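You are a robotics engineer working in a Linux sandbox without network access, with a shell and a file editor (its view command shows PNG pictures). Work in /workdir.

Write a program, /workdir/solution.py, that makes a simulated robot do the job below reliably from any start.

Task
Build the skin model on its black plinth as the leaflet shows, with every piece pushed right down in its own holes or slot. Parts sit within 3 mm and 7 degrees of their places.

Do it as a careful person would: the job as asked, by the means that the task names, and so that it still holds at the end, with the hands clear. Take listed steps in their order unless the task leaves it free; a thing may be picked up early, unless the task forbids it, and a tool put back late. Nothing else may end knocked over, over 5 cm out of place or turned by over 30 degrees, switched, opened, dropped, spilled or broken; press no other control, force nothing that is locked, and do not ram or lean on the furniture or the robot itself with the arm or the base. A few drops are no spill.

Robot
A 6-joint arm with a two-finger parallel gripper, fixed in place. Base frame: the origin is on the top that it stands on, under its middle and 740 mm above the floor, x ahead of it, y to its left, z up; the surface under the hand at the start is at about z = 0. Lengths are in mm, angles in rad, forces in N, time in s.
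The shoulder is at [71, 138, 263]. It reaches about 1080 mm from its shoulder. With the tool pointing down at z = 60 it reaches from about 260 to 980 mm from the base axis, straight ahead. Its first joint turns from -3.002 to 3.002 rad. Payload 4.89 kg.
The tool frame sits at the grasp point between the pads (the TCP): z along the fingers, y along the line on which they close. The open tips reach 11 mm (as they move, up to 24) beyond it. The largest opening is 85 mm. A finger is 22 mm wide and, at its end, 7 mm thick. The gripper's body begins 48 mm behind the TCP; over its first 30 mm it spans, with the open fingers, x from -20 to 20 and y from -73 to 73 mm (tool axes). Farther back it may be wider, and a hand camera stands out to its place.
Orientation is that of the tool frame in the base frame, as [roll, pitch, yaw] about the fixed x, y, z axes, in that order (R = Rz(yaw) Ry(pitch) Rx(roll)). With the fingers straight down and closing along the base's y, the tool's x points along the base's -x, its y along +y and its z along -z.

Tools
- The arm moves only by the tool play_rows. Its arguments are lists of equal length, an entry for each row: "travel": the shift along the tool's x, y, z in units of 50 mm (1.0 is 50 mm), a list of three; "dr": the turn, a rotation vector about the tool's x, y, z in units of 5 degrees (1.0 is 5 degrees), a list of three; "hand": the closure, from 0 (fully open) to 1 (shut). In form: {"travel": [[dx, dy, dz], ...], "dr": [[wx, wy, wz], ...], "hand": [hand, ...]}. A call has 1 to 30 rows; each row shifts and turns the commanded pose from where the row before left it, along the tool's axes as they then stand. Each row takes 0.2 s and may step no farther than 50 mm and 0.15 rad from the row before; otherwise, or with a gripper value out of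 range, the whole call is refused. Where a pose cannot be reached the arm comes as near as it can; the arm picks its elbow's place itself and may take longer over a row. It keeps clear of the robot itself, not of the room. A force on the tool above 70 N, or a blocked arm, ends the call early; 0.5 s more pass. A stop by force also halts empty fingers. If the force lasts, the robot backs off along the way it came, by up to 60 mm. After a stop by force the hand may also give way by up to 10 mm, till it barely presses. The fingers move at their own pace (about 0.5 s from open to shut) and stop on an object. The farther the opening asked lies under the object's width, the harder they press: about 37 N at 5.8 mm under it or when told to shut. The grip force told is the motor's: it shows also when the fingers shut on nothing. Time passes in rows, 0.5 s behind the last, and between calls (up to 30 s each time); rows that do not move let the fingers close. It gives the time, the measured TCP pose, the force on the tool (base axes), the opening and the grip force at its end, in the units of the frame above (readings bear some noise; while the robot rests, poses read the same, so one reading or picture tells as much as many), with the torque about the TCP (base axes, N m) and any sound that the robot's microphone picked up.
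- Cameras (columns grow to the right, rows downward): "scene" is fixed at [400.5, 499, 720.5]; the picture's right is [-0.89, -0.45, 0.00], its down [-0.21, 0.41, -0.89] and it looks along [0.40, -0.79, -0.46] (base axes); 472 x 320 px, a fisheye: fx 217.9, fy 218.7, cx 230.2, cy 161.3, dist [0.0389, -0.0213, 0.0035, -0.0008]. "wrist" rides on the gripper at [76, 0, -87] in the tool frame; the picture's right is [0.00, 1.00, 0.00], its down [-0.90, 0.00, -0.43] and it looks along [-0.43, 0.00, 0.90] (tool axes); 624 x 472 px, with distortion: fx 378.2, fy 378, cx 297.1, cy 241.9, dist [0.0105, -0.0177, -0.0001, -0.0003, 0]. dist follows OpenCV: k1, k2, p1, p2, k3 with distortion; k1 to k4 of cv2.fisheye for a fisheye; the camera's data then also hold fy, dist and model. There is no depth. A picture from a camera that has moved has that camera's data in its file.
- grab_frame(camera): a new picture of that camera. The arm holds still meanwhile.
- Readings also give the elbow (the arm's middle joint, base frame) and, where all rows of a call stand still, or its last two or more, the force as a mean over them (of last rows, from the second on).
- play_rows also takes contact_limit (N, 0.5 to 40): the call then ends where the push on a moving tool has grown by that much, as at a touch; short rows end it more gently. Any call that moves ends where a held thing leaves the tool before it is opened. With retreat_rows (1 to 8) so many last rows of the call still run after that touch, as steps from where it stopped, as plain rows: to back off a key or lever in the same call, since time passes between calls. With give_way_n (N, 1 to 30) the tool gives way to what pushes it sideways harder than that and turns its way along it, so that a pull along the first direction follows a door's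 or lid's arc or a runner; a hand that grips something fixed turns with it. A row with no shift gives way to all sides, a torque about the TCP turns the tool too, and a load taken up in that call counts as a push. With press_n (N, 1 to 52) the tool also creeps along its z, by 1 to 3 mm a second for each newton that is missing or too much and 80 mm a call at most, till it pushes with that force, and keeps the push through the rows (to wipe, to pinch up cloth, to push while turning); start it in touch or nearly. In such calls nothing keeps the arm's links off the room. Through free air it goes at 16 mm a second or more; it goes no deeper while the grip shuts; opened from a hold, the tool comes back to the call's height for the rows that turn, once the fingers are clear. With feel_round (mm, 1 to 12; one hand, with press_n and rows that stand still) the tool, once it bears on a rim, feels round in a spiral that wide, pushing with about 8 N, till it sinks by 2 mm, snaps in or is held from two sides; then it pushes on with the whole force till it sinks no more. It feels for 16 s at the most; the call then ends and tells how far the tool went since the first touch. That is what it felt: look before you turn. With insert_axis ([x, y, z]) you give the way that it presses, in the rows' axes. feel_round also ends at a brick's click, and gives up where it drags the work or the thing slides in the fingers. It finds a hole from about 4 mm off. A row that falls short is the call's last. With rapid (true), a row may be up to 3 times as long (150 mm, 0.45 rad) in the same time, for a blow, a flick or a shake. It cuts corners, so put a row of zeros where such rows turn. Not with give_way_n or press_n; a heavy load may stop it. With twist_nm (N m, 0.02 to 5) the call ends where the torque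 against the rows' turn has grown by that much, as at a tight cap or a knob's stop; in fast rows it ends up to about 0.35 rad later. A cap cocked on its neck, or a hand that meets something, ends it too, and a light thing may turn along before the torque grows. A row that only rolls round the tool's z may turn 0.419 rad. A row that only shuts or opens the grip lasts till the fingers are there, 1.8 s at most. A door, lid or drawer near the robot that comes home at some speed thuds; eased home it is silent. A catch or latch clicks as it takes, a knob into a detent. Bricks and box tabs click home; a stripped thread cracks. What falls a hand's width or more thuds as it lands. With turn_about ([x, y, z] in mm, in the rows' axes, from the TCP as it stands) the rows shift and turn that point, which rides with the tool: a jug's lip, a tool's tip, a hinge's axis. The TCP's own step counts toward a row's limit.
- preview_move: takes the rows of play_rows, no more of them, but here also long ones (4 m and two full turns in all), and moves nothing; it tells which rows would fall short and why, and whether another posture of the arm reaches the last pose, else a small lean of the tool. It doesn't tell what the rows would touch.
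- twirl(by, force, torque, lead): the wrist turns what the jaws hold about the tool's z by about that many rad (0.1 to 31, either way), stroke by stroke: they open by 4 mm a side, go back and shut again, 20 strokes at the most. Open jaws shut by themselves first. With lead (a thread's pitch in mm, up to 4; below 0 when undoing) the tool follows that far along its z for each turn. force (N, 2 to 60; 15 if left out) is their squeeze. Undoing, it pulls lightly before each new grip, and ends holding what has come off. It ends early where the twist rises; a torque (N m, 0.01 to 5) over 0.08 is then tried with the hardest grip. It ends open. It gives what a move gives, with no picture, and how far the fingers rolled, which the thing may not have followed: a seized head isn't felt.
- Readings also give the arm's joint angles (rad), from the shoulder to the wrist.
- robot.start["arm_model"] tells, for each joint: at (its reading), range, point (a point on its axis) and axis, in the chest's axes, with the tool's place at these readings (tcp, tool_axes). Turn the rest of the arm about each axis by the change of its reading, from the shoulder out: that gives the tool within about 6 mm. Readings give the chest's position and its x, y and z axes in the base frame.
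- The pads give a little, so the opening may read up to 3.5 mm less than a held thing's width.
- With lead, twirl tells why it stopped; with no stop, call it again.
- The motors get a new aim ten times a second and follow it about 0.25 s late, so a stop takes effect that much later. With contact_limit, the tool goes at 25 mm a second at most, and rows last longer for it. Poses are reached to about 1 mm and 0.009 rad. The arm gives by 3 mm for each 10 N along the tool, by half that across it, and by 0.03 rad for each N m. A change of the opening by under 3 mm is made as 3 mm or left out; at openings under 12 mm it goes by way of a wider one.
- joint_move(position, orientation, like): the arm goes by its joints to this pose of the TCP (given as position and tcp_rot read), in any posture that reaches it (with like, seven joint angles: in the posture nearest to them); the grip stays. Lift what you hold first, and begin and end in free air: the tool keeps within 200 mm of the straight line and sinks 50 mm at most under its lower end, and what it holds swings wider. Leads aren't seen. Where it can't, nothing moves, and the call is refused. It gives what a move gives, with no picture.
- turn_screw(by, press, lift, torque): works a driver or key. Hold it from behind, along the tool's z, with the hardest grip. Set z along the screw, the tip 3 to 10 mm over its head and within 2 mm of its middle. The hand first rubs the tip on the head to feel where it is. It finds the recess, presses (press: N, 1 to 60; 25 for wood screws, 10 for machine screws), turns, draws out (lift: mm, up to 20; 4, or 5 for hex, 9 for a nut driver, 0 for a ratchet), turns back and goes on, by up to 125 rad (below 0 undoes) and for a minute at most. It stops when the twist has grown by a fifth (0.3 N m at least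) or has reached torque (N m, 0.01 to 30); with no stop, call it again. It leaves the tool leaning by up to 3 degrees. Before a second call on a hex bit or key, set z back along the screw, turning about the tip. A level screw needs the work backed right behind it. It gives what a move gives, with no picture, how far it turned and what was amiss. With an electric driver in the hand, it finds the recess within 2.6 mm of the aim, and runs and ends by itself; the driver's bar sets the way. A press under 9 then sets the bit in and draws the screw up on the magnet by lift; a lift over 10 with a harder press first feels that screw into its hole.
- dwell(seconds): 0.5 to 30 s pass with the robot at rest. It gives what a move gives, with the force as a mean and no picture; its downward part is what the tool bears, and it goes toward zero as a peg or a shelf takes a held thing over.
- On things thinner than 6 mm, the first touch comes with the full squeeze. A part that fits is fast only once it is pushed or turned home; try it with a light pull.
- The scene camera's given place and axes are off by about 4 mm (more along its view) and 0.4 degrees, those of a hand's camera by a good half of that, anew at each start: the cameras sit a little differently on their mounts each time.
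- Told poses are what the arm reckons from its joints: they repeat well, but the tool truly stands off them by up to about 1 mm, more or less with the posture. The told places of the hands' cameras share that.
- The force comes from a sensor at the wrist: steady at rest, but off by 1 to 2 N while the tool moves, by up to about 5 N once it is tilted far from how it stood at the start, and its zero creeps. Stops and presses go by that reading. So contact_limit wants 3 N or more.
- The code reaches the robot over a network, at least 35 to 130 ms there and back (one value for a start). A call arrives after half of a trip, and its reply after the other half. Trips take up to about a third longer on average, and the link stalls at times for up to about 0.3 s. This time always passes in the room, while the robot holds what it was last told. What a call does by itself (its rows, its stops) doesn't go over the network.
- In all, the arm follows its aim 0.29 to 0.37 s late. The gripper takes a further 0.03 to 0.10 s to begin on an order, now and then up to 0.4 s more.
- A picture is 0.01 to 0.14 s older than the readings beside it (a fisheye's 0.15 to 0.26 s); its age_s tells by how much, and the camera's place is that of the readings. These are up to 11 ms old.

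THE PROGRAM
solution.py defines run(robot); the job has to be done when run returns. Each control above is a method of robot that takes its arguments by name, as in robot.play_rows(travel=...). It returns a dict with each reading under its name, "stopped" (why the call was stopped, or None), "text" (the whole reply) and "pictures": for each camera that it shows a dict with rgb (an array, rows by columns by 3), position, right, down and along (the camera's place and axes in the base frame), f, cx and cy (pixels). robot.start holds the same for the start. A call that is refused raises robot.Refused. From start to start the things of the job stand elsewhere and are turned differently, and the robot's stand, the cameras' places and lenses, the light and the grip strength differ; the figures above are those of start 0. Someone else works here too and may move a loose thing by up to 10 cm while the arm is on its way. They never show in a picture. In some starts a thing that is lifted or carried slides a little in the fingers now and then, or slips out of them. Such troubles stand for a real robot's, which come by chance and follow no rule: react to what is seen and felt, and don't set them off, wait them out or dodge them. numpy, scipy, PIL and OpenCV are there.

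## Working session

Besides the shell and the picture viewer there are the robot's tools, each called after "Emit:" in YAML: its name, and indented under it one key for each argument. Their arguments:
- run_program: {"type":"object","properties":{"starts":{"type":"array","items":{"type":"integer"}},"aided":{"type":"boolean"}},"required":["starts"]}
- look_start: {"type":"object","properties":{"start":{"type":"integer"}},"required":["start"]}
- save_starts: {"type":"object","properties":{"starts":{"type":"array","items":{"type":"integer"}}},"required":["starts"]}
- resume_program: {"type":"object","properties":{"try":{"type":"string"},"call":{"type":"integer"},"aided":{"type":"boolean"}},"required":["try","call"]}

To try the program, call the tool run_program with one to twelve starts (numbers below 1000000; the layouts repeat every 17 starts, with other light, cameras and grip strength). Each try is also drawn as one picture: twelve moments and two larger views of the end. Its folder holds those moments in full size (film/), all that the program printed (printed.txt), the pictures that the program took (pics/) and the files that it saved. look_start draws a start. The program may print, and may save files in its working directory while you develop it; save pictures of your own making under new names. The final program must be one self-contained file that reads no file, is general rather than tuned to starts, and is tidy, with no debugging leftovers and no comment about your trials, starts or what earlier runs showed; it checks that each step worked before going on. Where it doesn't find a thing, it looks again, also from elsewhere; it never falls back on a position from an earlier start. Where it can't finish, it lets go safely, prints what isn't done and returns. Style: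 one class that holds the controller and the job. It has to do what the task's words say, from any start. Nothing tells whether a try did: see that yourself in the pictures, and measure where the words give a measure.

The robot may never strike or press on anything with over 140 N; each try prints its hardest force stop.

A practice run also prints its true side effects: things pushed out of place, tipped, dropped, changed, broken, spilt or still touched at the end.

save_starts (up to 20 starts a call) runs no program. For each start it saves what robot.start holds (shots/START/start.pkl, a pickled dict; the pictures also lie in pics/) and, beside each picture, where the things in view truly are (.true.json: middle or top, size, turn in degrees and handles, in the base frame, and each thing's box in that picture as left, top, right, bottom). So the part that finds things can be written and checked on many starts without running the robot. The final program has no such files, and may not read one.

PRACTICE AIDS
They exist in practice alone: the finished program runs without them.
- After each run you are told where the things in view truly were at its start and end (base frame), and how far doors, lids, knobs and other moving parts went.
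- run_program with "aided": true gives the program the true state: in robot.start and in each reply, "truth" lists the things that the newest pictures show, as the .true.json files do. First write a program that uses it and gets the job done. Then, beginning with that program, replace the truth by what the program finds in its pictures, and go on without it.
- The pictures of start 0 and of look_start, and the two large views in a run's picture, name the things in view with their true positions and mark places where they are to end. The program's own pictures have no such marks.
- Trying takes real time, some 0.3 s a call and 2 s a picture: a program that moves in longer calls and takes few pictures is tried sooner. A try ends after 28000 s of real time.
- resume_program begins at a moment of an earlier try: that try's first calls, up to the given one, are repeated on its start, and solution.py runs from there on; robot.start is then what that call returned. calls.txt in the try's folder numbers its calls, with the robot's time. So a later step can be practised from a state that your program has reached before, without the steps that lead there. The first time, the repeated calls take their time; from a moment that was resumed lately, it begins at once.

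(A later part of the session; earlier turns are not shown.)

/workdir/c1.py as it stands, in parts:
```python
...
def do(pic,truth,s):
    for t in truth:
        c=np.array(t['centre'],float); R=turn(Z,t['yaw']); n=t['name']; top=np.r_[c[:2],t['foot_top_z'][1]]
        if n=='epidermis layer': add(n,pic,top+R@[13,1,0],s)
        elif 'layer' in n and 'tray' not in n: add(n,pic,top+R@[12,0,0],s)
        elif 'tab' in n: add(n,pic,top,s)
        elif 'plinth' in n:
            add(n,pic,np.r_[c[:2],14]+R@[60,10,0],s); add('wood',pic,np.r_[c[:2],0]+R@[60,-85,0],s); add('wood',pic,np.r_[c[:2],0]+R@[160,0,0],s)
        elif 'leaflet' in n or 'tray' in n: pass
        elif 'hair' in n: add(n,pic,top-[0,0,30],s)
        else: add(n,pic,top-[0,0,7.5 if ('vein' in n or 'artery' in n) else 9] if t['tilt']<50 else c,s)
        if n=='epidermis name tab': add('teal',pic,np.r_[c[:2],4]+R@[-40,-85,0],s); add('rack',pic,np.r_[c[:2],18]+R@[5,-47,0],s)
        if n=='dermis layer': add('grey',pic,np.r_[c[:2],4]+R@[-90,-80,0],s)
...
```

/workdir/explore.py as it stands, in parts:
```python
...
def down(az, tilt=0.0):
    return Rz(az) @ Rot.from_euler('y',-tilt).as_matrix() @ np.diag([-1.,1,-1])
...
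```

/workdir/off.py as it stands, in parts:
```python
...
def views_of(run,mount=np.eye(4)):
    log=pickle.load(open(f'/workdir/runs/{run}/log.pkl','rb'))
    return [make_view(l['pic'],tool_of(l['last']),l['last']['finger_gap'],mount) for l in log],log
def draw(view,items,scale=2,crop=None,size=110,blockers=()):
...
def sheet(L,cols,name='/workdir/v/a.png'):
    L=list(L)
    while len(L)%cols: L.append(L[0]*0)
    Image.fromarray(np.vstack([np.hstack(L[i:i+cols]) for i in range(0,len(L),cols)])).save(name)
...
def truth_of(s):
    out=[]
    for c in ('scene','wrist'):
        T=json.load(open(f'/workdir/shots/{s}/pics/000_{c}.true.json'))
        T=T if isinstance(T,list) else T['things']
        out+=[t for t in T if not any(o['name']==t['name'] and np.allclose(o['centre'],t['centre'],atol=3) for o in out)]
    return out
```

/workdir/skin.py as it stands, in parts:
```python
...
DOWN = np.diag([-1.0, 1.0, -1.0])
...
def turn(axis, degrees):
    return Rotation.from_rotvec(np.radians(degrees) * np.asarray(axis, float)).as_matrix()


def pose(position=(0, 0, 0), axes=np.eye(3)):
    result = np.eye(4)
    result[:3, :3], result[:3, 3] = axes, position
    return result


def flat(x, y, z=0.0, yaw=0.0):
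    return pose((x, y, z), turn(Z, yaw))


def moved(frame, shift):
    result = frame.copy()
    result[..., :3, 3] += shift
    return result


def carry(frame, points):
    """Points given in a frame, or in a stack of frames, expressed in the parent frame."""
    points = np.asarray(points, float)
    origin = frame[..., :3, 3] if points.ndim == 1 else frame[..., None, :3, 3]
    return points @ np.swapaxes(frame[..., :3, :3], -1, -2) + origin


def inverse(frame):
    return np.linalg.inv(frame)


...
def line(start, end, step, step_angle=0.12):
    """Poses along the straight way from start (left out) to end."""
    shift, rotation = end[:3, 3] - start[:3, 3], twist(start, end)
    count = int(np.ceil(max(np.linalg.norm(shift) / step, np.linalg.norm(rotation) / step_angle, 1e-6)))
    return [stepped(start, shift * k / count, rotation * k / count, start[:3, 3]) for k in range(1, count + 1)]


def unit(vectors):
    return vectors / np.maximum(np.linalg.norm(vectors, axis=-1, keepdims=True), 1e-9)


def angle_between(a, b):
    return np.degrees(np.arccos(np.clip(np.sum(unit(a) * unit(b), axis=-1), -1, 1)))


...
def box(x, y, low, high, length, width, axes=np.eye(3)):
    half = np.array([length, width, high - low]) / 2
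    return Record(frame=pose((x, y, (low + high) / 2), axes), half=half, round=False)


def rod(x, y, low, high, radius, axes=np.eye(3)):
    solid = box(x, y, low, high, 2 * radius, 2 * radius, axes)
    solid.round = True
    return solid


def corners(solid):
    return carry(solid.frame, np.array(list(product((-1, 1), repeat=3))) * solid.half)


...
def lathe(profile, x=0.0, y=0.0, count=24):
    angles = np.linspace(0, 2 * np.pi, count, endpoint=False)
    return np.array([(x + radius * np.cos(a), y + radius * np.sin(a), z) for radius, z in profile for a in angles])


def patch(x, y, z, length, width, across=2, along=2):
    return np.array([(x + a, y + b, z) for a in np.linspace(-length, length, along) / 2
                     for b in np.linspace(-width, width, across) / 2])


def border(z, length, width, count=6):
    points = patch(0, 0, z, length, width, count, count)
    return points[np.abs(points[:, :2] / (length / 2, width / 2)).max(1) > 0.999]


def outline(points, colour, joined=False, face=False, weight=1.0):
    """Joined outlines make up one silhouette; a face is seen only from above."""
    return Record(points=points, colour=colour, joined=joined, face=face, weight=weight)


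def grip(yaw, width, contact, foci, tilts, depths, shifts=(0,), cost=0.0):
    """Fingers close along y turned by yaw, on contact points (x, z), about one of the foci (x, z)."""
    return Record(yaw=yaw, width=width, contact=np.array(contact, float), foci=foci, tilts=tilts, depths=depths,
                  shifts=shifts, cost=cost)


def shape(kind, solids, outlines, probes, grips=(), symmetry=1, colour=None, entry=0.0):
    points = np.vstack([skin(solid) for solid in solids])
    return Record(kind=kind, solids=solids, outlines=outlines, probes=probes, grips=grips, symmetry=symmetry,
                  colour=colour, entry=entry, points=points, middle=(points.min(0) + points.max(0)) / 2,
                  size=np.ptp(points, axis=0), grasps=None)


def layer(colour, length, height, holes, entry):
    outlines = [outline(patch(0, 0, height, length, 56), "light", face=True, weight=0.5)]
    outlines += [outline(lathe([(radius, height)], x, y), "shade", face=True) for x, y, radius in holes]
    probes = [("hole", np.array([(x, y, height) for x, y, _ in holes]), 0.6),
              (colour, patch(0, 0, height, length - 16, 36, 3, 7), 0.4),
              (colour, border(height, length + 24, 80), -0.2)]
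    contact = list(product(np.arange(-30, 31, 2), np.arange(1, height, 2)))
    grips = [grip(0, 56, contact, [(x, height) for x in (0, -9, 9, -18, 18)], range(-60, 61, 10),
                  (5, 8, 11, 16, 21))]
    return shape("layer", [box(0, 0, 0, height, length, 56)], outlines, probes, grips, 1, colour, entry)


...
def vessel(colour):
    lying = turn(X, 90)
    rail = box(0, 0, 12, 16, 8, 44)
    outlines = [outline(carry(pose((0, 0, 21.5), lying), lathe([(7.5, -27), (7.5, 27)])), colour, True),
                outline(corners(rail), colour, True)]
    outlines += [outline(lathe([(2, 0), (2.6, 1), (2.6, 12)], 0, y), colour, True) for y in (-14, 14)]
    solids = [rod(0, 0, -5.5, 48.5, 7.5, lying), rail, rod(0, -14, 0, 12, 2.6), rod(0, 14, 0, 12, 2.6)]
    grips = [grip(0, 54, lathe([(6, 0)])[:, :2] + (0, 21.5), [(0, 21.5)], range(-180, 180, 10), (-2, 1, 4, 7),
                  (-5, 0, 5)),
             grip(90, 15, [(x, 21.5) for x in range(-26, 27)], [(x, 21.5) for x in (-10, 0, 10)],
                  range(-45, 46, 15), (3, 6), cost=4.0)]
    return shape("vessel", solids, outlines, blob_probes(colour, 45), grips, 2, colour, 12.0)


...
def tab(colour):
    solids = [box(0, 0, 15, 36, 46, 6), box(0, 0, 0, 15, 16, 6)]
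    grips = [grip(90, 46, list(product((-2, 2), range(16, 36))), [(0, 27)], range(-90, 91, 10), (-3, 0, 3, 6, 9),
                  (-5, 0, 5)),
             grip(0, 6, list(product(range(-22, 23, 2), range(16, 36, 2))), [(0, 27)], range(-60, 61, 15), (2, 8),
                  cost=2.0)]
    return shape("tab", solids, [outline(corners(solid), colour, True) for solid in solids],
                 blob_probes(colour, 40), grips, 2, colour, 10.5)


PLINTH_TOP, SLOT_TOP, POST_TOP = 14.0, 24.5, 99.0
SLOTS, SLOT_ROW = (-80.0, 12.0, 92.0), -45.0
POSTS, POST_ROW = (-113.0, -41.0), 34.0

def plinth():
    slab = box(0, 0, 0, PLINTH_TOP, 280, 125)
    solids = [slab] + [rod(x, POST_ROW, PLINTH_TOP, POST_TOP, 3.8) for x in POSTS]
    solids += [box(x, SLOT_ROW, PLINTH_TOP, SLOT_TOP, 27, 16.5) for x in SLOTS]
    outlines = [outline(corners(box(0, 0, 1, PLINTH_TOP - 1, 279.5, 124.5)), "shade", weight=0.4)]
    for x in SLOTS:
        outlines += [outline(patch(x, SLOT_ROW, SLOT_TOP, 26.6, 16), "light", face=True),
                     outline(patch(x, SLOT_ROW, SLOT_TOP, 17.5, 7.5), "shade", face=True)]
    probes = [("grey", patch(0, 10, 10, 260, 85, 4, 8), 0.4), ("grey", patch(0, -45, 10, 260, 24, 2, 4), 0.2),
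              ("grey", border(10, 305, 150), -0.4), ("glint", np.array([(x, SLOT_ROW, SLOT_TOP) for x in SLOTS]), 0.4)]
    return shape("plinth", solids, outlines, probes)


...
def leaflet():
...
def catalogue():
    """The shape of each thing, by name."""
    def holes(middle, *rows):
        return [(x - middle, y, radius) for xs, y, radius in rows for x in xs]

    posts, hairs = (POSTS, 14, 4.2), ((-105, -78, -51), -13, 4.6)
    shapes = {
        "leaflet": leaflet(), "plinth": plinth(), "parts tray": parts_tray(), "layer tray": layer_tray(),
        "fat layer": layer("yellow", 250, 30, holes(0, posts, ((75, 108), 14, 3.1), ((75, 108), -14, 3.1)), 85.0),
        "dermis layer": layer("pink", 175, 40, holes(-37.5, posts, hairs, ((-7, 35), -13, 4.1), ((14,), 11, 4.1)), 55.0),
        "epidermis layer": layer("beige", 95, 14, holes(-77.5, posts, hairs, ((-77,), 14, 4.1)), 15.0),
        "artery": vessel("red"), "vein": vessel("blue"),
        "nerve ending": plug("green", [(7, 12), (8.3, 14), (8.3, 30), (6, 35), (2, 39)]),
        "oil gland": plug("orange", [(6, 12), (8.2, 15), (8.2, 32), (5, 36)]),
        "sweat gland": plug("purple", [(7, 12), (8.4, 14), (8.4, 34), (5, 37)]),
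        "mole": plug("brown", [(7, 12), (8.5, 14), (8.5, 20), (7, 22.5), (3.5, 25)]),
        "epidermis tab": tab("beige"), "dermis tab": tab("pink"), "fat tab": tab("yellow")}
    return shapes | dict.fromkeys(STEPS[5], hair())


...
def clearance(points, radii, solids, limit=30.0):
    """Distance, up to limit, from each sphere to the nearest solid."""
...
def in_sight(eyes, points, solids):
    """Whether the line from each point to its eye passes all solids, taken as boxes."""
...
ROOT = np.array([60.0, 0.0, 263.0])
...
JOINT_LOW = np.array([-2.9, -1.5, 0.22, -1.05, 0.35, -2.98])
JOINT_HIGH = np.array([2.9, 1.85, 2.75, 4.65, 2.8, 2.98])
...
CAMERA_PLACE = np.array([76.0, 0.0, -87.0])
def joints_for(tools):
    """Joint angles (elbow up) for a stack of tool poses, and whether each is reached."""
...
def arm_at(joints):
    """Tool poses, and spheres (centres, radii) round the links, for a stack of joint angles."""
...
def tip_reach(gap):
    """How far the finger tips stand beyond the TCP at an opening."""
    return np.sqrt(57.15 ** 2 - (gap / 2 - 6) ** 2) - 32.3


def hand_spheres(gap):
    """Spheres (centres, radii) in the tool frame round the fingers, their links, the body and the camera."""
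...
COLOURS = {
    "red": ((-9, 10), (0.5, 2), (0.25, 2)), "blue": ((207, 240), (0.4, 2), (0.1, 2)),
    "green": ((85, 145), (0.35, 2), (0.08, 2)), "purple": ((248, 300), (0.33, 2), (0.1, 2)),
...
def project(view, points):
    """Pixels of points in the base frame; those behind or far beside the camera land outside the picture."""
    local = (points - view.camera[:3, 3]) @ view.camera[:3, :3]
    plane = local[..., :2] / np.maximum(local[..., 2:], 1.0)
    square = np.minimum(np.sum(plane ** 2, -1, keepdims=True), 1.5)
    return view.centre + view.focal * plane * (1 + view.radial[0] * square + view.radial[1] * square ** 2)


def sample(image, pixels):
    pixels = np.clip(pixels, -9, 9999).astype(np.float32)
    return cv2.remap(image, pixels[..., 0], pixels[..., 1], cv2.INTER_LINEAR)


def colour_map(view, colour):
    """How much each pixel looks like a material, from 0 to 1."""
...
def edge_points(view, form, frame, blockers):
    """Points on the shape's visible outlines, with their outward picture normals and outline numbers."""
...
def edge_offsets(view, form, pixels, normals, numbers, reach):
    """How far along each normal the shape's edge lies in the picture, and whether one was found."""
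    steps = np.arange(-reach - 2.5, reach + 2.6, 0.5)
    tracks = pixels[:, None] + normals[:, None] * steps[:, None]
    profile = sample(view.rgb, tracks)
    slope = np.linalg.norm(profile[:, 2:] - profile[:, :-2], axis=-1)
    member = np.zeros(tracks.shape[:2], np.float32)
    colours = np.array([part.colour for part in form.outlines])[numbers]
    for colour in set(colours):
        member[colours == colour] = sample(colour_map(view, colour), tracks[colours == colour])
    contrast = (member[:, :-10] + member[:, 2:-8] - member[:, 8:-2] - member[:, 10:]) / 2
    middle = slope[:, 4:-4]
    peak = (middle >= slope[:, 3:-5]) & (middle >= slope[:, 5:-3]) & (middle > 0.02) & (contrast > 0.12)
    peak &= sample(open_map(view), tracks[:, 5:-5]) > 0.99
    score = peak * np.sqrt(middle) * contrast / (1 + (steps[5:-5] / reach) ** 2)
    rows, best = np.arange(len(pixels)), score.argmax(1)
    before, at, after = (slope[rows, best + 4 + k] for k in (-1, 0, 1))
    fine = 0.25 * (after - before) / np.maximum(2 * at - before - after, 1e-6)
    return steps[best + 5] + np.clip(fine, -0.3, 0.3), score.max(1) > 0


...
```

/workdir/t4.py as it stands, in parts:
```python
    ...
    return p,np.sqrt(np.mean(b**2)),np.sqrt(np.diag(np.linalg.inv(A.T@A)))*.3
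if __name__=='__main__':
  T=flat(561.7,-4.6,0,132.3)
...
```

View /workdir/v/a.png

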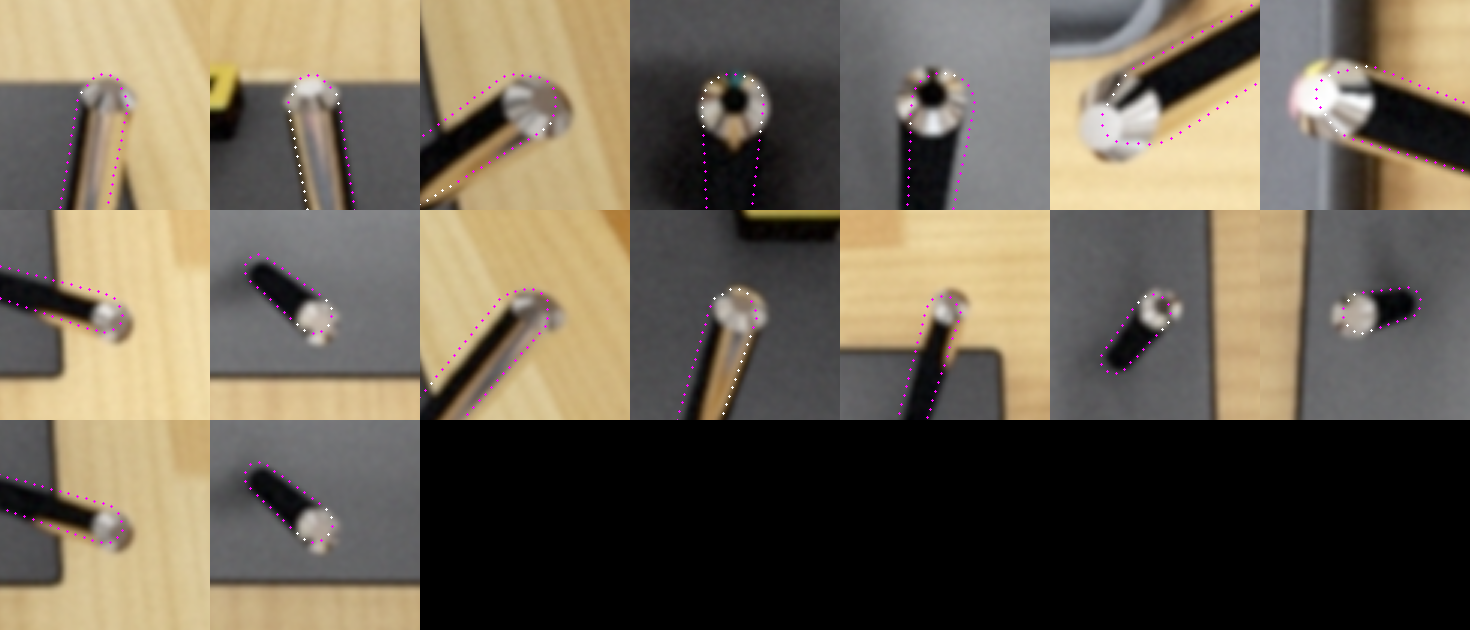

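```bash
cd /workdir; rm -f v/a.png; cat > t5.py <<'E'
from t4 import *
T=flat(561.7,-4.6,0,132.3)@flat(-0.68,0.1)
import skin
for v in W:
    v.maps['any']=np.zeros(v.rgb.shape[:2],np.float32)
# brute force: gradient energy along the outline of tip
def energy(x,y,z,r):
    f=shape('x',[box(0,0,0,1,1,1)],[outline(lathe([(r,z-45),(r,z-3),(r-1.8,z)],x,y),'light')],[]); e=0
    for v in W:
        P,n,k=edge_points(v,f,T,[])
        if len(P)<6: continue
        s=(inverse(T)@np.c_[P,np.ones(len(P))].T)[2]>z-44
        uv=project(v,P[s]); n=n[s]
        if len(uv): e+=np.sum(np.sqrt(np.linalg.norm(sample(v.rgb,(uv+.6*n)[None])-sample(v.rgb,(uv-.6*n)[None]),axis=-1)))/len(uv)
    return e
from scipy.optimize import minimize
res=[]
for x in POSTS:
    best=None
    for dx,dy in product((-1,0,1),repeat=2):
        r=minimize(lambda p:-energy(*p),[x+dx,34+dy,99,3.6],method='Nelder-Mead',options=dict(initial_simplex=np.array([x+dx,34+dy,99,3.6])+np.vstack([np.zeros(4),np.eye(4)*.5]),maxfev=120))
        if best is None or r.fun<best.fun: best=r
    print(best.x,best.fun); res.append(best.x)
f=plinth(); f.outlines=[outline(lathe([(r,16),(r,z-3),(r-1.8,z)],x,y),'light') for x,y,z,r in res]
ims=[draw(v,[(f,T)],3,carry(T,[x,34,95]),70) for v in W for x in POSTS if np.all((project(v,carry(T,[x,34,95]))>20)&(project(v,carry(T,[x,34,95]))<[600,450]))]
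sheet(ims[:14],7)
E
python3 t5.py
```

```text
[-112.95   35.3   100.33    3.81] -3.1999013423919678
[-40.59  34.27  99.92   3.36] -3.3917436599731445
```

View /workdir/v/a.png

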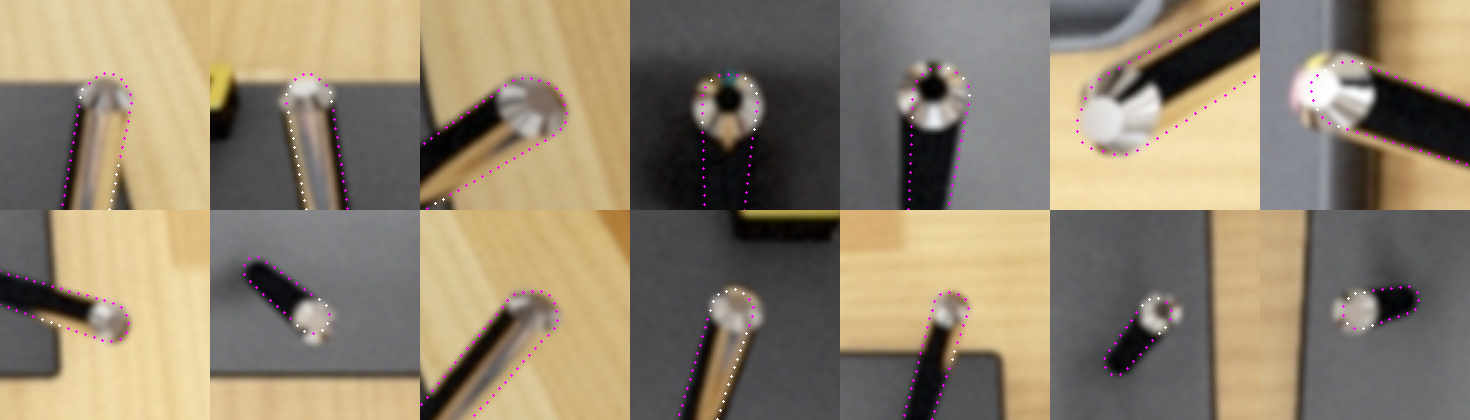

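```bash
cd /workdir; rm -f v/a.png; cat > t6.py <<'E'
from off import *
ims=[]
for s in (8,1):
  V,log=views_of(f'008_start{s}')
  for i in (0,1,2):
    v=V[i]; im=(255*v.rgb**.6).astype(np.uint8).copy()
    for z,col in ((0,(0,255,0)),(100,(255,0,0))):
      for y in (-130,-160):
        P=np.array([[-100,y,z],[153,y,z],[153,130,z]],float); Q=np.vstack([np.linspace(P[0],P[1],25),np.linspace(P[1],P[2],25)])
        for u in project(v,Q): cv2.circle(im,tuple(np.round(u).astype(int).tolist()),1,col,-1)
    ims.append(im[::-1,::-1])
sheet(ims,3)
E
python3 t6.py
```

```text
(no output)
```

View /workdir/v/a.png

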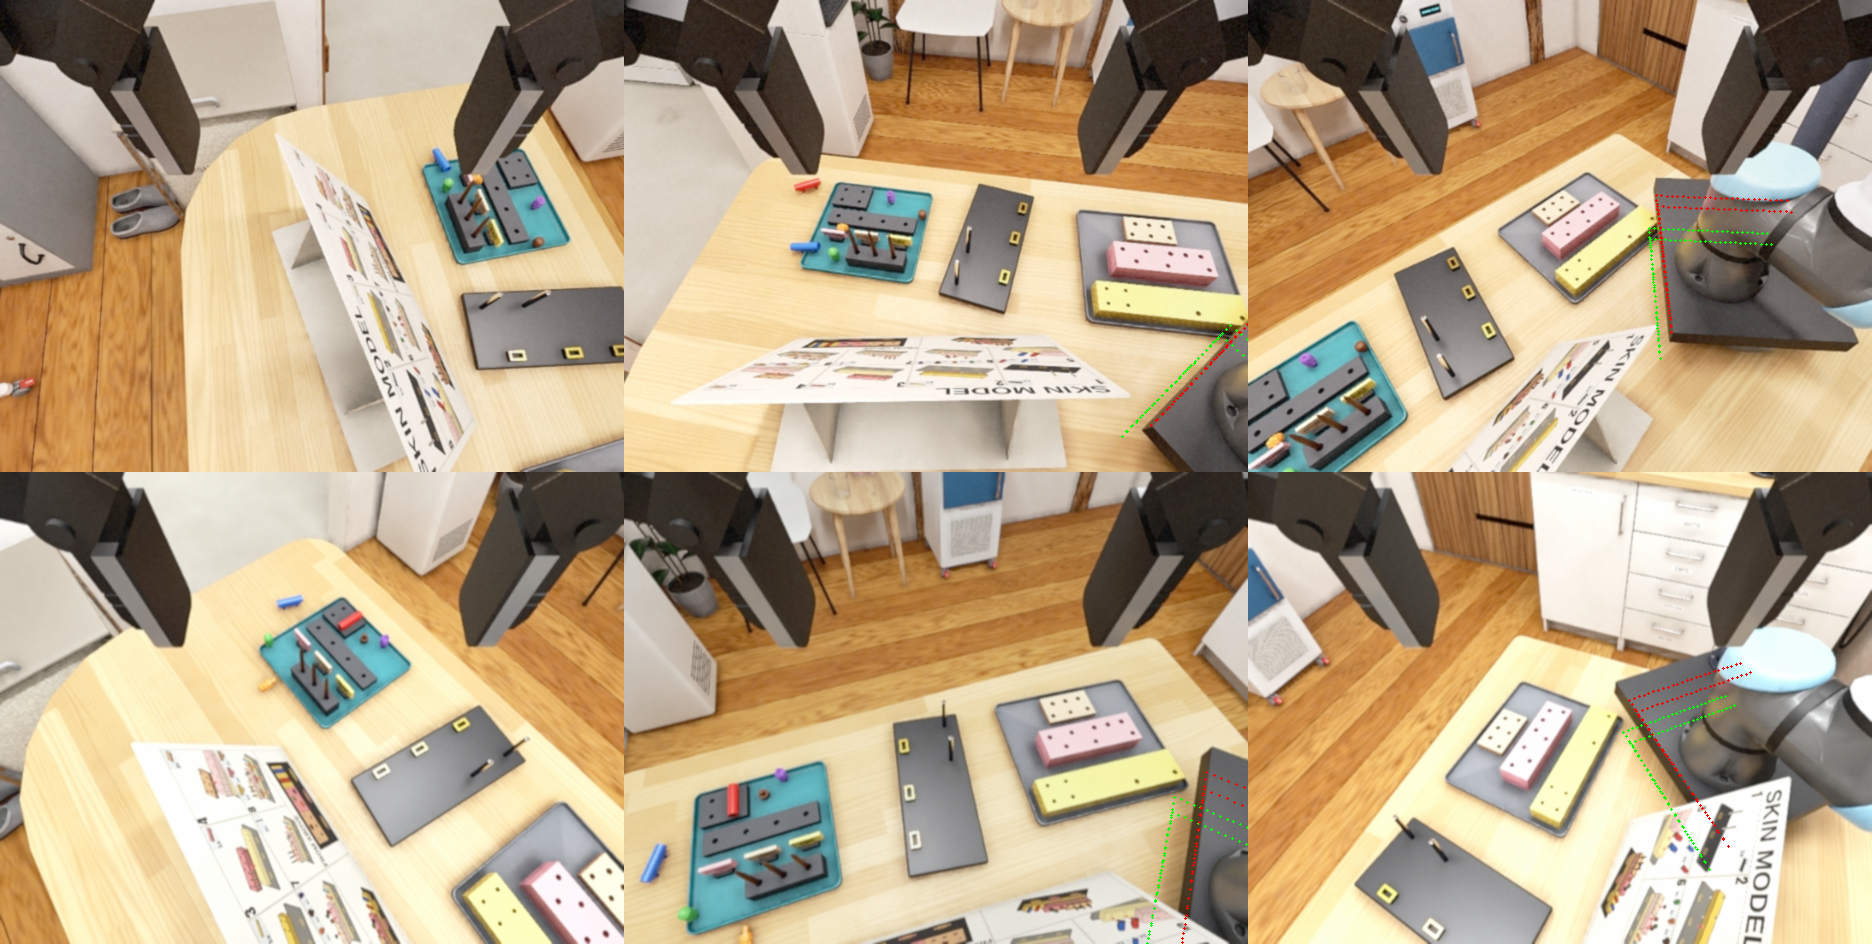

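```bash
cd /workdir; rm -f v/a.png; cat > t6.py <<'E'
from off import *
from scipy.optimize import least_squares
V8,_=views_of('008_start8'); V1,_=views_of('008_start1')
def tri(obs):
    r=least_squares(lambda p:np.concatenate([project(v,p)-(623-u[0],471-u[1]) for v,u in obs]),[150,0,100.]); print(r.x,r.fun)
tri([(V8[2],(1655-1248,180)),(V1[1],(1212-624,748-472)),(V1[2],(1617-1248,683-472))])
tri([(V8[2],(1672-1248,334)),(V8[1],(1147-624,428))])
ims=[]
for s in (8,6,15):
  V,log=views_of(f'008_start{s}'); v=V[2]
  f=shape('x',[box(0,0,0,1,1,1)],[outline(corners(box(0,-35,70,100,306,340)),'shade')],[])
  im=(255*v.rgb**.6).astype(np.uint8).copy()
  for z,col in ((70,(0,255,0)),(100,(255,0,0))):
        P=np.array([[-100,-205,z],[153,-205,z],[153,125,z],[-100,125,z]],float); Q=np.vstack([np.linspace(P[i],P[i+1],25) for i in range(3)])
        for u in project(v,Q): cv2.circle(im,tuple(np.round(u).astype(int).tolist()),0,col,-1)
  ims.append(cv2.resize(im[::-1,::-1][120:420,324:],None,fx=1.8,fy=1.8))
sheet(ims,3)
E
python3 t6.py
```

```text
[ 149.24 -210.65   95.92] [-0.61  0.41  1.13 -0.29 -0.62  0.73]
[159.36 148.66 129.53] [-0.13 -1.29 -0.74  0.88]
```

View /workdir/v/a.png

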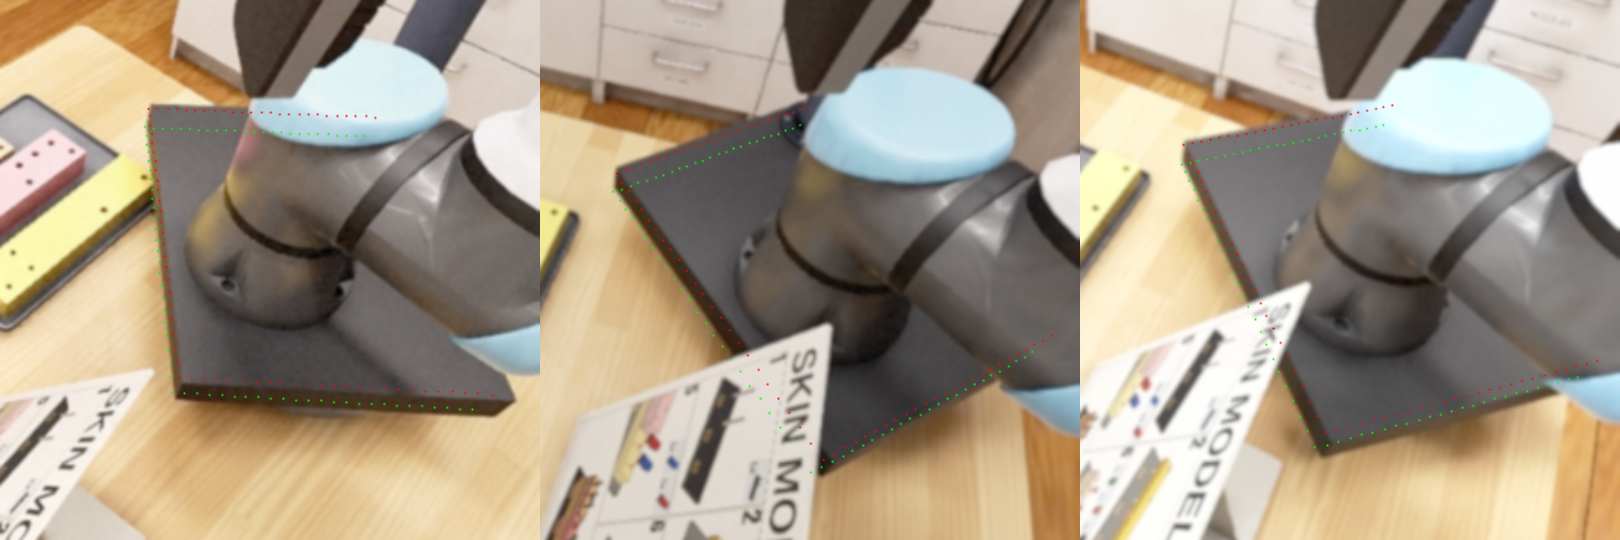

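```bash
cd /workdir; python3 - <<'E'
import re
p='src/b_shapes.py'; s=open(p).read()
s=s.replace("PLINTH_TOP, SLOT_TOP, POST_TOP = 14.0, 24.5, 99.0","PLINTH_TOP, SLOT_TOP, POST_TOP = 16.0, 30.0, 99.5")
s=s.replace("(-80.0, 12.0, 92.0), -45.0","(-78.0, 12.0, 90.0), -45.0").replace("(-113.0, -41.0), 34.0","(-113.0, -41.0), 34.6")
s=s.replace("SLOT_TOP, 27, 16.5)","SLOT_TOP, 26, 16)").replace("box(0, 0, 1, PLINTH_TOP - 1, 279.5, 124.5)","box(0, 0, -1, PLINTH_TOP, 279, 124.2)")
s=s.replace("26.6, 16)","25.8, 16)").replace("17.5, 7.5)","17, 6.9)")
s=s.replace('patch(0, 10, 10, 260, 85, 4, 8)','patch(0, 10, 12, 260, 85, 4, 8)').replace('patch(0, -45, 10, 260','patch(0, -45, 12, 260').replace('border(10, 305, 150)','border(12, 305, 150)')
s=s.replace("rail = box(0, 0, 12, 16, 8, 44)","rail = box(0, 0, 12, 16, 10, 44)").replace("lathe([(2, 0), (2.6, 1), (2.6, 12)], 0, y)","lathe([(2, 0), (2.5, 1), (2.5, 12)], 0, y)")
s=s.replace('[(7, 12), (8.3, 14), (8.3, 30), (6, 35), (2, 39)]','[(8.4, 12), (8.4, 30), (6.5, 34.5), (4, 37.5), (1, 39)]')
s=s.replace('[(6, 12), (8.2, 15), (8.2, 32), (5, 36)]','[(6.5, 12), (8.6, 15), (8.6, 33), (6, 36)]')
s=s.replace('[(7, 12), (8.4, 14), (8.4, 34), (5, 37)]','[(7.5, 12), (8.4, 14), (8.4, 34), (6, 36.5)]')
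s=s.replace('[(7, 12), (8.5, 14), (8.5, 20), (7, 22.5), (3.5, 25)]','[(8.5, 12), (8.5, 20), (7, 22.5), (3.5, 25)]')
s=s.replace('''def grip(yaw, width, contact, foci, tilts, depths, shifts=(0,), cost=0.0):
    """Fingers close along y turned by yaw, on contact points (x, z), about one of the foci (x, z)."""
    return Record(yaw=yaw, width=width, contact=np.array(contact, float), foci=foci, tilts=tilts, depths=depths,
                  shifts=shifts, cost=cost)''','''def grip(yaw, width, contact, foci, tilts, depths, shifts=(0,), cost=0.0):
    """Fingers close along y turned by yaw, on contact points (x, z), about one of the foci (x, z)."""
    return Record(yaw=yaw, width=width, contact=np.insert(np.array(contact, float), 1, 0, axis=1),
                  ways=list(product(foci, tilts, depths, shifts)), cost=cost)''')
s=s.replace('''    contact = list(product(np.arange(-30, 31, 2), np.arange(1, height, 2)))
    grips = [grip(0, 56, contact, [(x, height) for x in (0, -9, 9, -18, 18)], range(-60, 61, 10),
                  (5, 8, 11, 16, 21))]
''','''    contact = list(product(np.arange(-70, 41, 2), np.arange(1, height, 2)))
    balance = (holes[0][0] + holes[1][0]) / 4
    grips = [grip(yaw, 56, [(sign * x, z) for x, z in contact], [(sign * (balance + offset), height)],
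                  range(-60, 61, 10), (5, 8, 11, 16, 22), cost=(offset / 20) ** 2)
             for yaw, sign in ((0, 1), (180, -1)) for offset in (0, -10, 10, 20, 32)]
''')
s=s.replace("size=np.ptp(points, axis=0), grasps=None)","size=np.ptp(points, axis=0))")
s=s.replace('1, colour, entry)','1, colour, entry)').replace("(75, 108), -14, 3.1)), 85.0)","(75, 108), -14, 3.1)), 83.5)").replace("11, 4.1)), 55.0)","11, 4.1)), 53.5)").replace("14, 4.1)), 15.0)","14, 4.1)), 13.5)").replace("colour, 10.5)","colour, 14.0)")
open(p,'w').write(s)
p='src/d_vision.py'; s=open(p).read()
s=s.replace('"blue": ((207, 240)','"blue": ((207, 252)')
s=s.replace('''        member[colours == colour] = sample(colour_map(view, colour), tracks[colours == colour])
''','''        member[colours == colour] = sample(colour_map(view, colour), tracks[colours == colour])
    if form.kind in ("plug", "vessel", "hair"):
        member = np.maximum(member, np.clip(1.1 - 5 * profile.max(-1), 0, 0.5))
''')
open(p,'w').write(s)
E
cat > src/e_planning.py <<'E'
# ---------------------------------------------------------------- planning

TABLE = box(0, 0, -100, 0, 4000, 4000)
STAND = [box(0, -40, 66, 102, 310, 350), rod(0, 0, 0, 66, 125)]
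COLUMN = rod(ROOT[0], ROOT[1], 100, 340, 80)
PLAY = 6.0
TRAVEL_HEIGHT = 165.0


def grasps_of(form):
    """Tool poses in a piece's own frame, with the width that each grips and its cost."""
    tools, widths, costs = [], [], []
    for style in form.grips:
        centres, radii = hand_spheres(style.width + 1)
        for (x, z), tilt, depth, shift in style.ways:
            axes = turn(Y, tilt) @ DOWN
            tip = np.array([x, 0, z]) + axes @ (shift, 0, depth)
            local = (style.contact - tip) @ axes
            touched = local[(np.abs(local[:, 0]) <= 9.5) & (local[:, 2] <= -1.5) & (local[:, 2] >= -34)]
            firmness = np.sqrt(touched.var(0).sum()) if len(touched) > 3 else 0.0
            tool = flat(0, 0, 0, style.yaw) @ pose(tip - tip_reach(style.width) * axes[:, 2], axes)
            if firmness > 1.1 and clearance(carry(tool, centres), radii, form.solids, 1.0).min() > 0:
                tools.append(tool)
                widths.append(style.width)
                costs.append(style.cost + 6 / firmness + (touched[:, 0].mean() / 8) ** 2)
    return Record(tools=np.array(tools), widths=np.array(widths, float), costs=np.array(costs))


def hand_room(tools, gap, solids, load=None):
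    """Room to spare round the finger tips, and round the rest of the hand with its load, for each tool pose."""
    centres, radii = hand_spheres(gap)
    tips = centres[:, 2] > -22
    body, sizes = centres[~tips], radii[~tips]
    if load is not None:
        body, sizes = np.vstack([body, load]), np.r_[sizes, np.zeros(len(load))]
    return (clearance(carry(tools, centres[tips]), radii[tips], solids + [COLUMN], 15.0).min(-1),
            clearance(carry(tools, body), sizes, solids + [COLUMN], 25.0).min(-1))


def arm_room(joints, solids, leaflet):
    """Room round the links, and between the shoulder's housing and the leaflet, for each posture."""
    _, centres, radii = arm_at(joints)
    upper = clearance(centres[:, 4:16], radii[4:16], leaflet).min(-1)
    lower = clearance(centres[:, 16:], radii[16:], solids).min(-1)
    return lower, np.minimum(upper, clearance(centres[:, :4], radii[:4], leaflet).min(-1))


def shortfall(room, least, wanted):
    """A cost that is zero where there is the wanted room, one at the least, and infinite below."""
    return np.where(room < least, np.inf, (np.maximum(wanted - room, 0) / (wanted - least)) ** 2)


def lean_cost(tools):
    lean = angle_between(tools[..., :3, 2], -Z)
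    return np.where(lean > 72, np.inf, (lean / 40) ** 2)


def strain(tools, gap, solids, leaflet, load=None):
    """How awkward each tool pose is; infinite where it is out of reach or something is in the way."""
    joints, usable = joints_for(tools)
    usable &= np.isfinite(lean_cost(tools))
    cost = np.full(len(tools), np.inf)
    if usable.any():
        links, shoulder = arm_room(joints[usable], solids, leaflet)
        tips, body = hand_room(tools[usable], gap, solids, load)
        spare = np.minimum(joints - JOINT_LOW, JOINT_HIGH - joints)[usable].min(-1)
        cost[usable] = (4 * shortfall(tips, 0.2, 3.5) + 4 * shortfall(body, 2, 14) + 4 * shortfall(links, 6, 30)
                        + 2 * shortfall(spare, 0.04, 0.4) + 0.4 * np.maximum(12 - shoulder, 0))
    return cost


def end_costs(tools, gap, rises, solids, leaflet):
    """Cost of each tool pose as one end of a transfer, which the hand reaches and leaves vertically."""
    cost = lean_cost(tools) + (angle_between(tools[:, :3, :3] @ unit(CAMERA_PLACE - 30 * Z), Z) / 75) ** 4
    worst = np.zeros(len(tools))
    for rise in rises:
        left = np.isfinite(cost + worst)
        worst[left] = np.maximum(worst[left], strain(moved(tools[left], rise * Z), gap, solids, leaflet))
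    return cost + worst


def plan_transfer(form, grasps, source, target, solids, leaflet, limit=np.inf):
    """The best grasp, as a tool pose in the piece's frame for each end, to take it from source to target."""
    spins = np.array([flat(0, 0, 0, 360 * k / form.symmetry) for k in range(form.symmetry)])
    spun = spins @ grasps.tools[:, None]
    ends = [(source @ spun, (0, 20, 60)), (target @ spun, (0, form.entry / 2, form.entry + 25))]
    bound = grasps.costs + sum(lean_cost(tools).min(1) for tools, _ in ends)
    best, batch = None, max(10, 240 // form.symmetry)
    for width in np.unique(grasps.widths):
        order = [k for k in np.argsort(bound) if grasps.widths[k] == width]
        for first in range(0, len(order), batch):
            chosen = np.array(order[first:first + batch])
            chosen = chosen[bound[chosen] < limit - 0.3]
            costs = []
            for tools, rises in ends:
                flat_costs = end_costs(tools[chosen].reshape(-1, 4, 4), width + PLAY, rises, solids, leaflet)
                costs.append(flat_costs.reshape(-1, form.symmetry))
                possible = np.isfinite(costs[-1]).any(1)
                chosen, costs = chosen[possible], [cost[possible] for cost in costs]
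            if not len(chosen):
                continue
            totals = grasps.costs[chosen] + costs[0].min(1) + costs[1].min(1)
            k = totals.argmin()
            if totals[k] < limit:
                limit = totals[k]
                best = Record(cost=limit, width=width, number=chosen[k],
                              pick=spun[chosen[k], costs[0][k].argmin()], place=spun[chosen[k], costs[1][k].argmin()])
    return best


def lowest_point(tool, gap, load):
    centres, radii = hand_spheres(gap)
    lowest = np.min(carry(tool, centres)[:, 2] - radii)
    return lowest if load is None else min(lowest, carry(tool, load)[:, 2].min())


def path_room(path, gap, solids, leaflet, load):
    """The least room along a path, counting the shoulder only where it presses on the leaflet."""
    tools = np.array(path)
    joints, reached = joints_for(tools)
    if not reached.all() or np.abs(np.diff(joints, axis=0)).max(initial=0) > 0.5:
        return -np.inf
    return min(room.min() for room in (arm_room(joints, solids, leaflet)[0], *hand_room(tools, gap, solids, load)))


def way_up(start, height, gap, solids, leaflet, load):
    """Poses from start up to where the hand and its load are above a height, and the room along them."""
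    rise = height - lowest_point(start, gap, load)
    inward = unit((ROOT - start[:3, 3]) * (1, 1, 0))
    best, most = [start], -np.inf
    wanted = min(path_room([start], gap, solids, leaflet, load) - 1, 8.0)
    if rise <= 0:
        return best, wanted + 1
    pulls = [pull * inward for pull in (0, 30, 70, 130, -50)]
    steps = [0 * X] + [turn(Z, yaw) @ X * size for size in (45, 100) for yaw in range(0, 360, 45)]
    for step, pull in product(steps, pulls):
        aside = moved(start, step)
        path = [start] + line(start, aside, 15) + line(aside, moved(aside, rise * Z + pull), 15)
        room = path_room(path, gap, solids, leaflet, load)
        if room > most + 0.5:
            best, most = [start, aside, path[-1]], room
        if room >= wanted:
            break
    return best, most


def plan_route(start, goal, gap, solids, leaflet, load):
    """Legs, each a list of poses, that lead up from start, across by the joints and down to goal."""
    wanted = min(path_room([end], gap, solids, leaflet, load) - 1 for end in (start, goal))
    best, most = None, -np.inf
    for height in TRAVEL_HEIGHT + np.array([0, 60, 130, 220]):
        (up, room_up), (down, room_down) = (way_up(end, height, gap, solids, leaflet, load) for end in (start, goal))
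        first, last = joints_for(np.array([up[-1], down[-1]]))[0]
        count = int(np.max(np.abs(last - first) / (0.04, 0.04, 0.05, 0.07, 0.07, 0.11))) + 2
        across = list(arm_at(np.linspace(first, last, count))[0])
        room = path_room(across, gap, solids, leaflet, load)
        sag = height - 35 - min(lowest_point(tool, gap, load) for tool in across[::3])
        margin = min(min(room_up, room_down) - min(wanted, 8.0), room - 14) - max(sag, 0) / 20
        if min(room_up, room_down, room) > min(wanted, 2.0) - 1 and margin > most:
            best, most = [[tool] for tool in up[1:]] + [across] + [[tool] for tool in down[-2::-1]], margin
        if most >= 0:
            break
    return best


def plan_views(points, distance, current, earlier, gap, solids, blockers, leaflet, load):
    """Tool poses, best first, from which the wrist camera sees the points, unlike the earlier tool poses."""
    target = points.mean(0)
    leans = [np.eye(3)] + [turn(turn(Z, yaw) @ X, lean) for lean in (18, 36) for yaw in range(0, 360, 45)]
    axes = np.array([lean @ turn(Z, yaw) @ DOWN for lean in leans for yaw in range(0, 360, 24)] * 3)
    ranges = np.repeat([1.0, 1.25, 1.6], len(axes) // 3)
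    sights = axes @ unit(np.array([-0.25, 0, 1]))
    eyes = target - sights * distance * ranges[:, None]
    tools = np.tile(np.eye(4), (len(axes), 1, 1))
    tools[:, :3, :3], tools[:, :3, 3] = axes, eyes - axes @ CAMERA_PLACE
    joints, usable = joints_for(tools)
    usable &= tools[:, 2, 3] > 140
    tools, joints, sights, eyes, ranges = (a[usable] for a in (tools, joints, sights, eyes, ranges))
    if not len(tools):
        return []
    cost = 4 * (ranges - 1) + (angle_between(sights, -Z) / 42) ** 4
    cost += np.abs(joints - joints_for(current[None])[0]) @ (0.3, 0.3, 0.3, 0.3, 0.3, 0.15)
    for tool in earlier:
        cost += 4 * np.exp(-(angle_between(sights, target - carry(tool, CAMERA_PLACE)) / 28) ** 2)
        cost += np.exp(-(angle_between(tools[:, :3, 0], tool[:3, 0]) / 45) ** 2)
    some = points[::len(points) // 12 + 1]
    cost += 8 * (1 - in_sight(eyes[:, None], some[None], blockers).mean(1))
    order = np.argsort(cost)[:240]
    cost = cost[order] + 2 * strain(tools[order], gap, solids, leaflet, load)
    return [tools[order[k]] for k in np.argsort(cost)[:6] if np.isfinite(cost[k])]


E
cat src/a_*.py src/b_*.py src/c_*.py src/d_*.py src/e_*.py > skin.py
cat > lay.py <<'E'
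from off import *
C=catalogue()
def layout(s):
    """approximate poses from truth"""
    T=truth_of(s); P={}; by={}
    for t in T: by.setdefault(t['name'],[]).append(t)
    m={'skin model plinth':'plinth','skin model leaflet':'leaflet','fat layer':'fat layer','dermis layer':'dermis layer','epidermis layer':'epidermis layer'}
    for k,n in m.items():
        if k in by: t=by[k][0]; P[n]=flat(*t['centre'][:2],t['foot_top_z'][0],t['yaw'])
    return P,by
if __name__=='__main__':
  for s in range(17):
    P,by=layout(s); print(s,[ (k.replace('model ','').replace('skin ',''),len(v)) for k,v in by.items() if len(v)>1],len(by),[k for k in ('plinth','leaflet','fat layer','dermis layer','epidermis layer') if k not in P])
  for n,f in C.items():
    if f.grips: t=time.time(); g=grasps_of(f); print(n,len(g.costs),np.round(g.costs.min(),2),round(time.time()-t,2))
E
python3 lay.py
```

```text
0 [('hair', 3)] 14 ['leaflet']
1 [('hair', 3)] 14 ['leaflet']
2 [('hair', 3)] 14 ['leaflet']
3 [('hair', 3)] 14 []
4 [('hair', 3)] 14 ['leaflet']
5 [('hair', 3)] 14 ['leaflet']
6 [('hair', 3)] 14 ['leaflet']
7 [('hair', 3)] 14 ['leaflet']
8 [('hair', 3)] 14 []
9 [('hair', 3)] 14 ['leaflet']
10 [('hair', 2)] 15 []
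11 [('hair', 3)] 14 []
12 [('hair', 3)] 14 ['leaflet']
13 [('hair', 3)] 14 ['leaflet']
14 [('hair', 3)] 14 []
15 [('hair', 3)] 14 []
16 [('hair', 3)] 14 ['leaflet']
fat layer 551 0.71 0.07
dermis layer 622 0.71 0.07
epidermis layer 650 0.7 0.06
artery 474 1.01 0.08
vein 474 1.01 0.08
nerve ending 810 1.12 0.1
oil gland 810 1.12 0.09
sweat gland 810 1.01 0.09
mole 522 2.45 0.06
epidermis tab 277 1.03 0.03
dermis tab 277 1.03 0.03
fat tab 277 1.03 0.03
first hair 156 0.81 0.01
second hair 156 0.81 0.01
third hair 156 0.81 0.01
```

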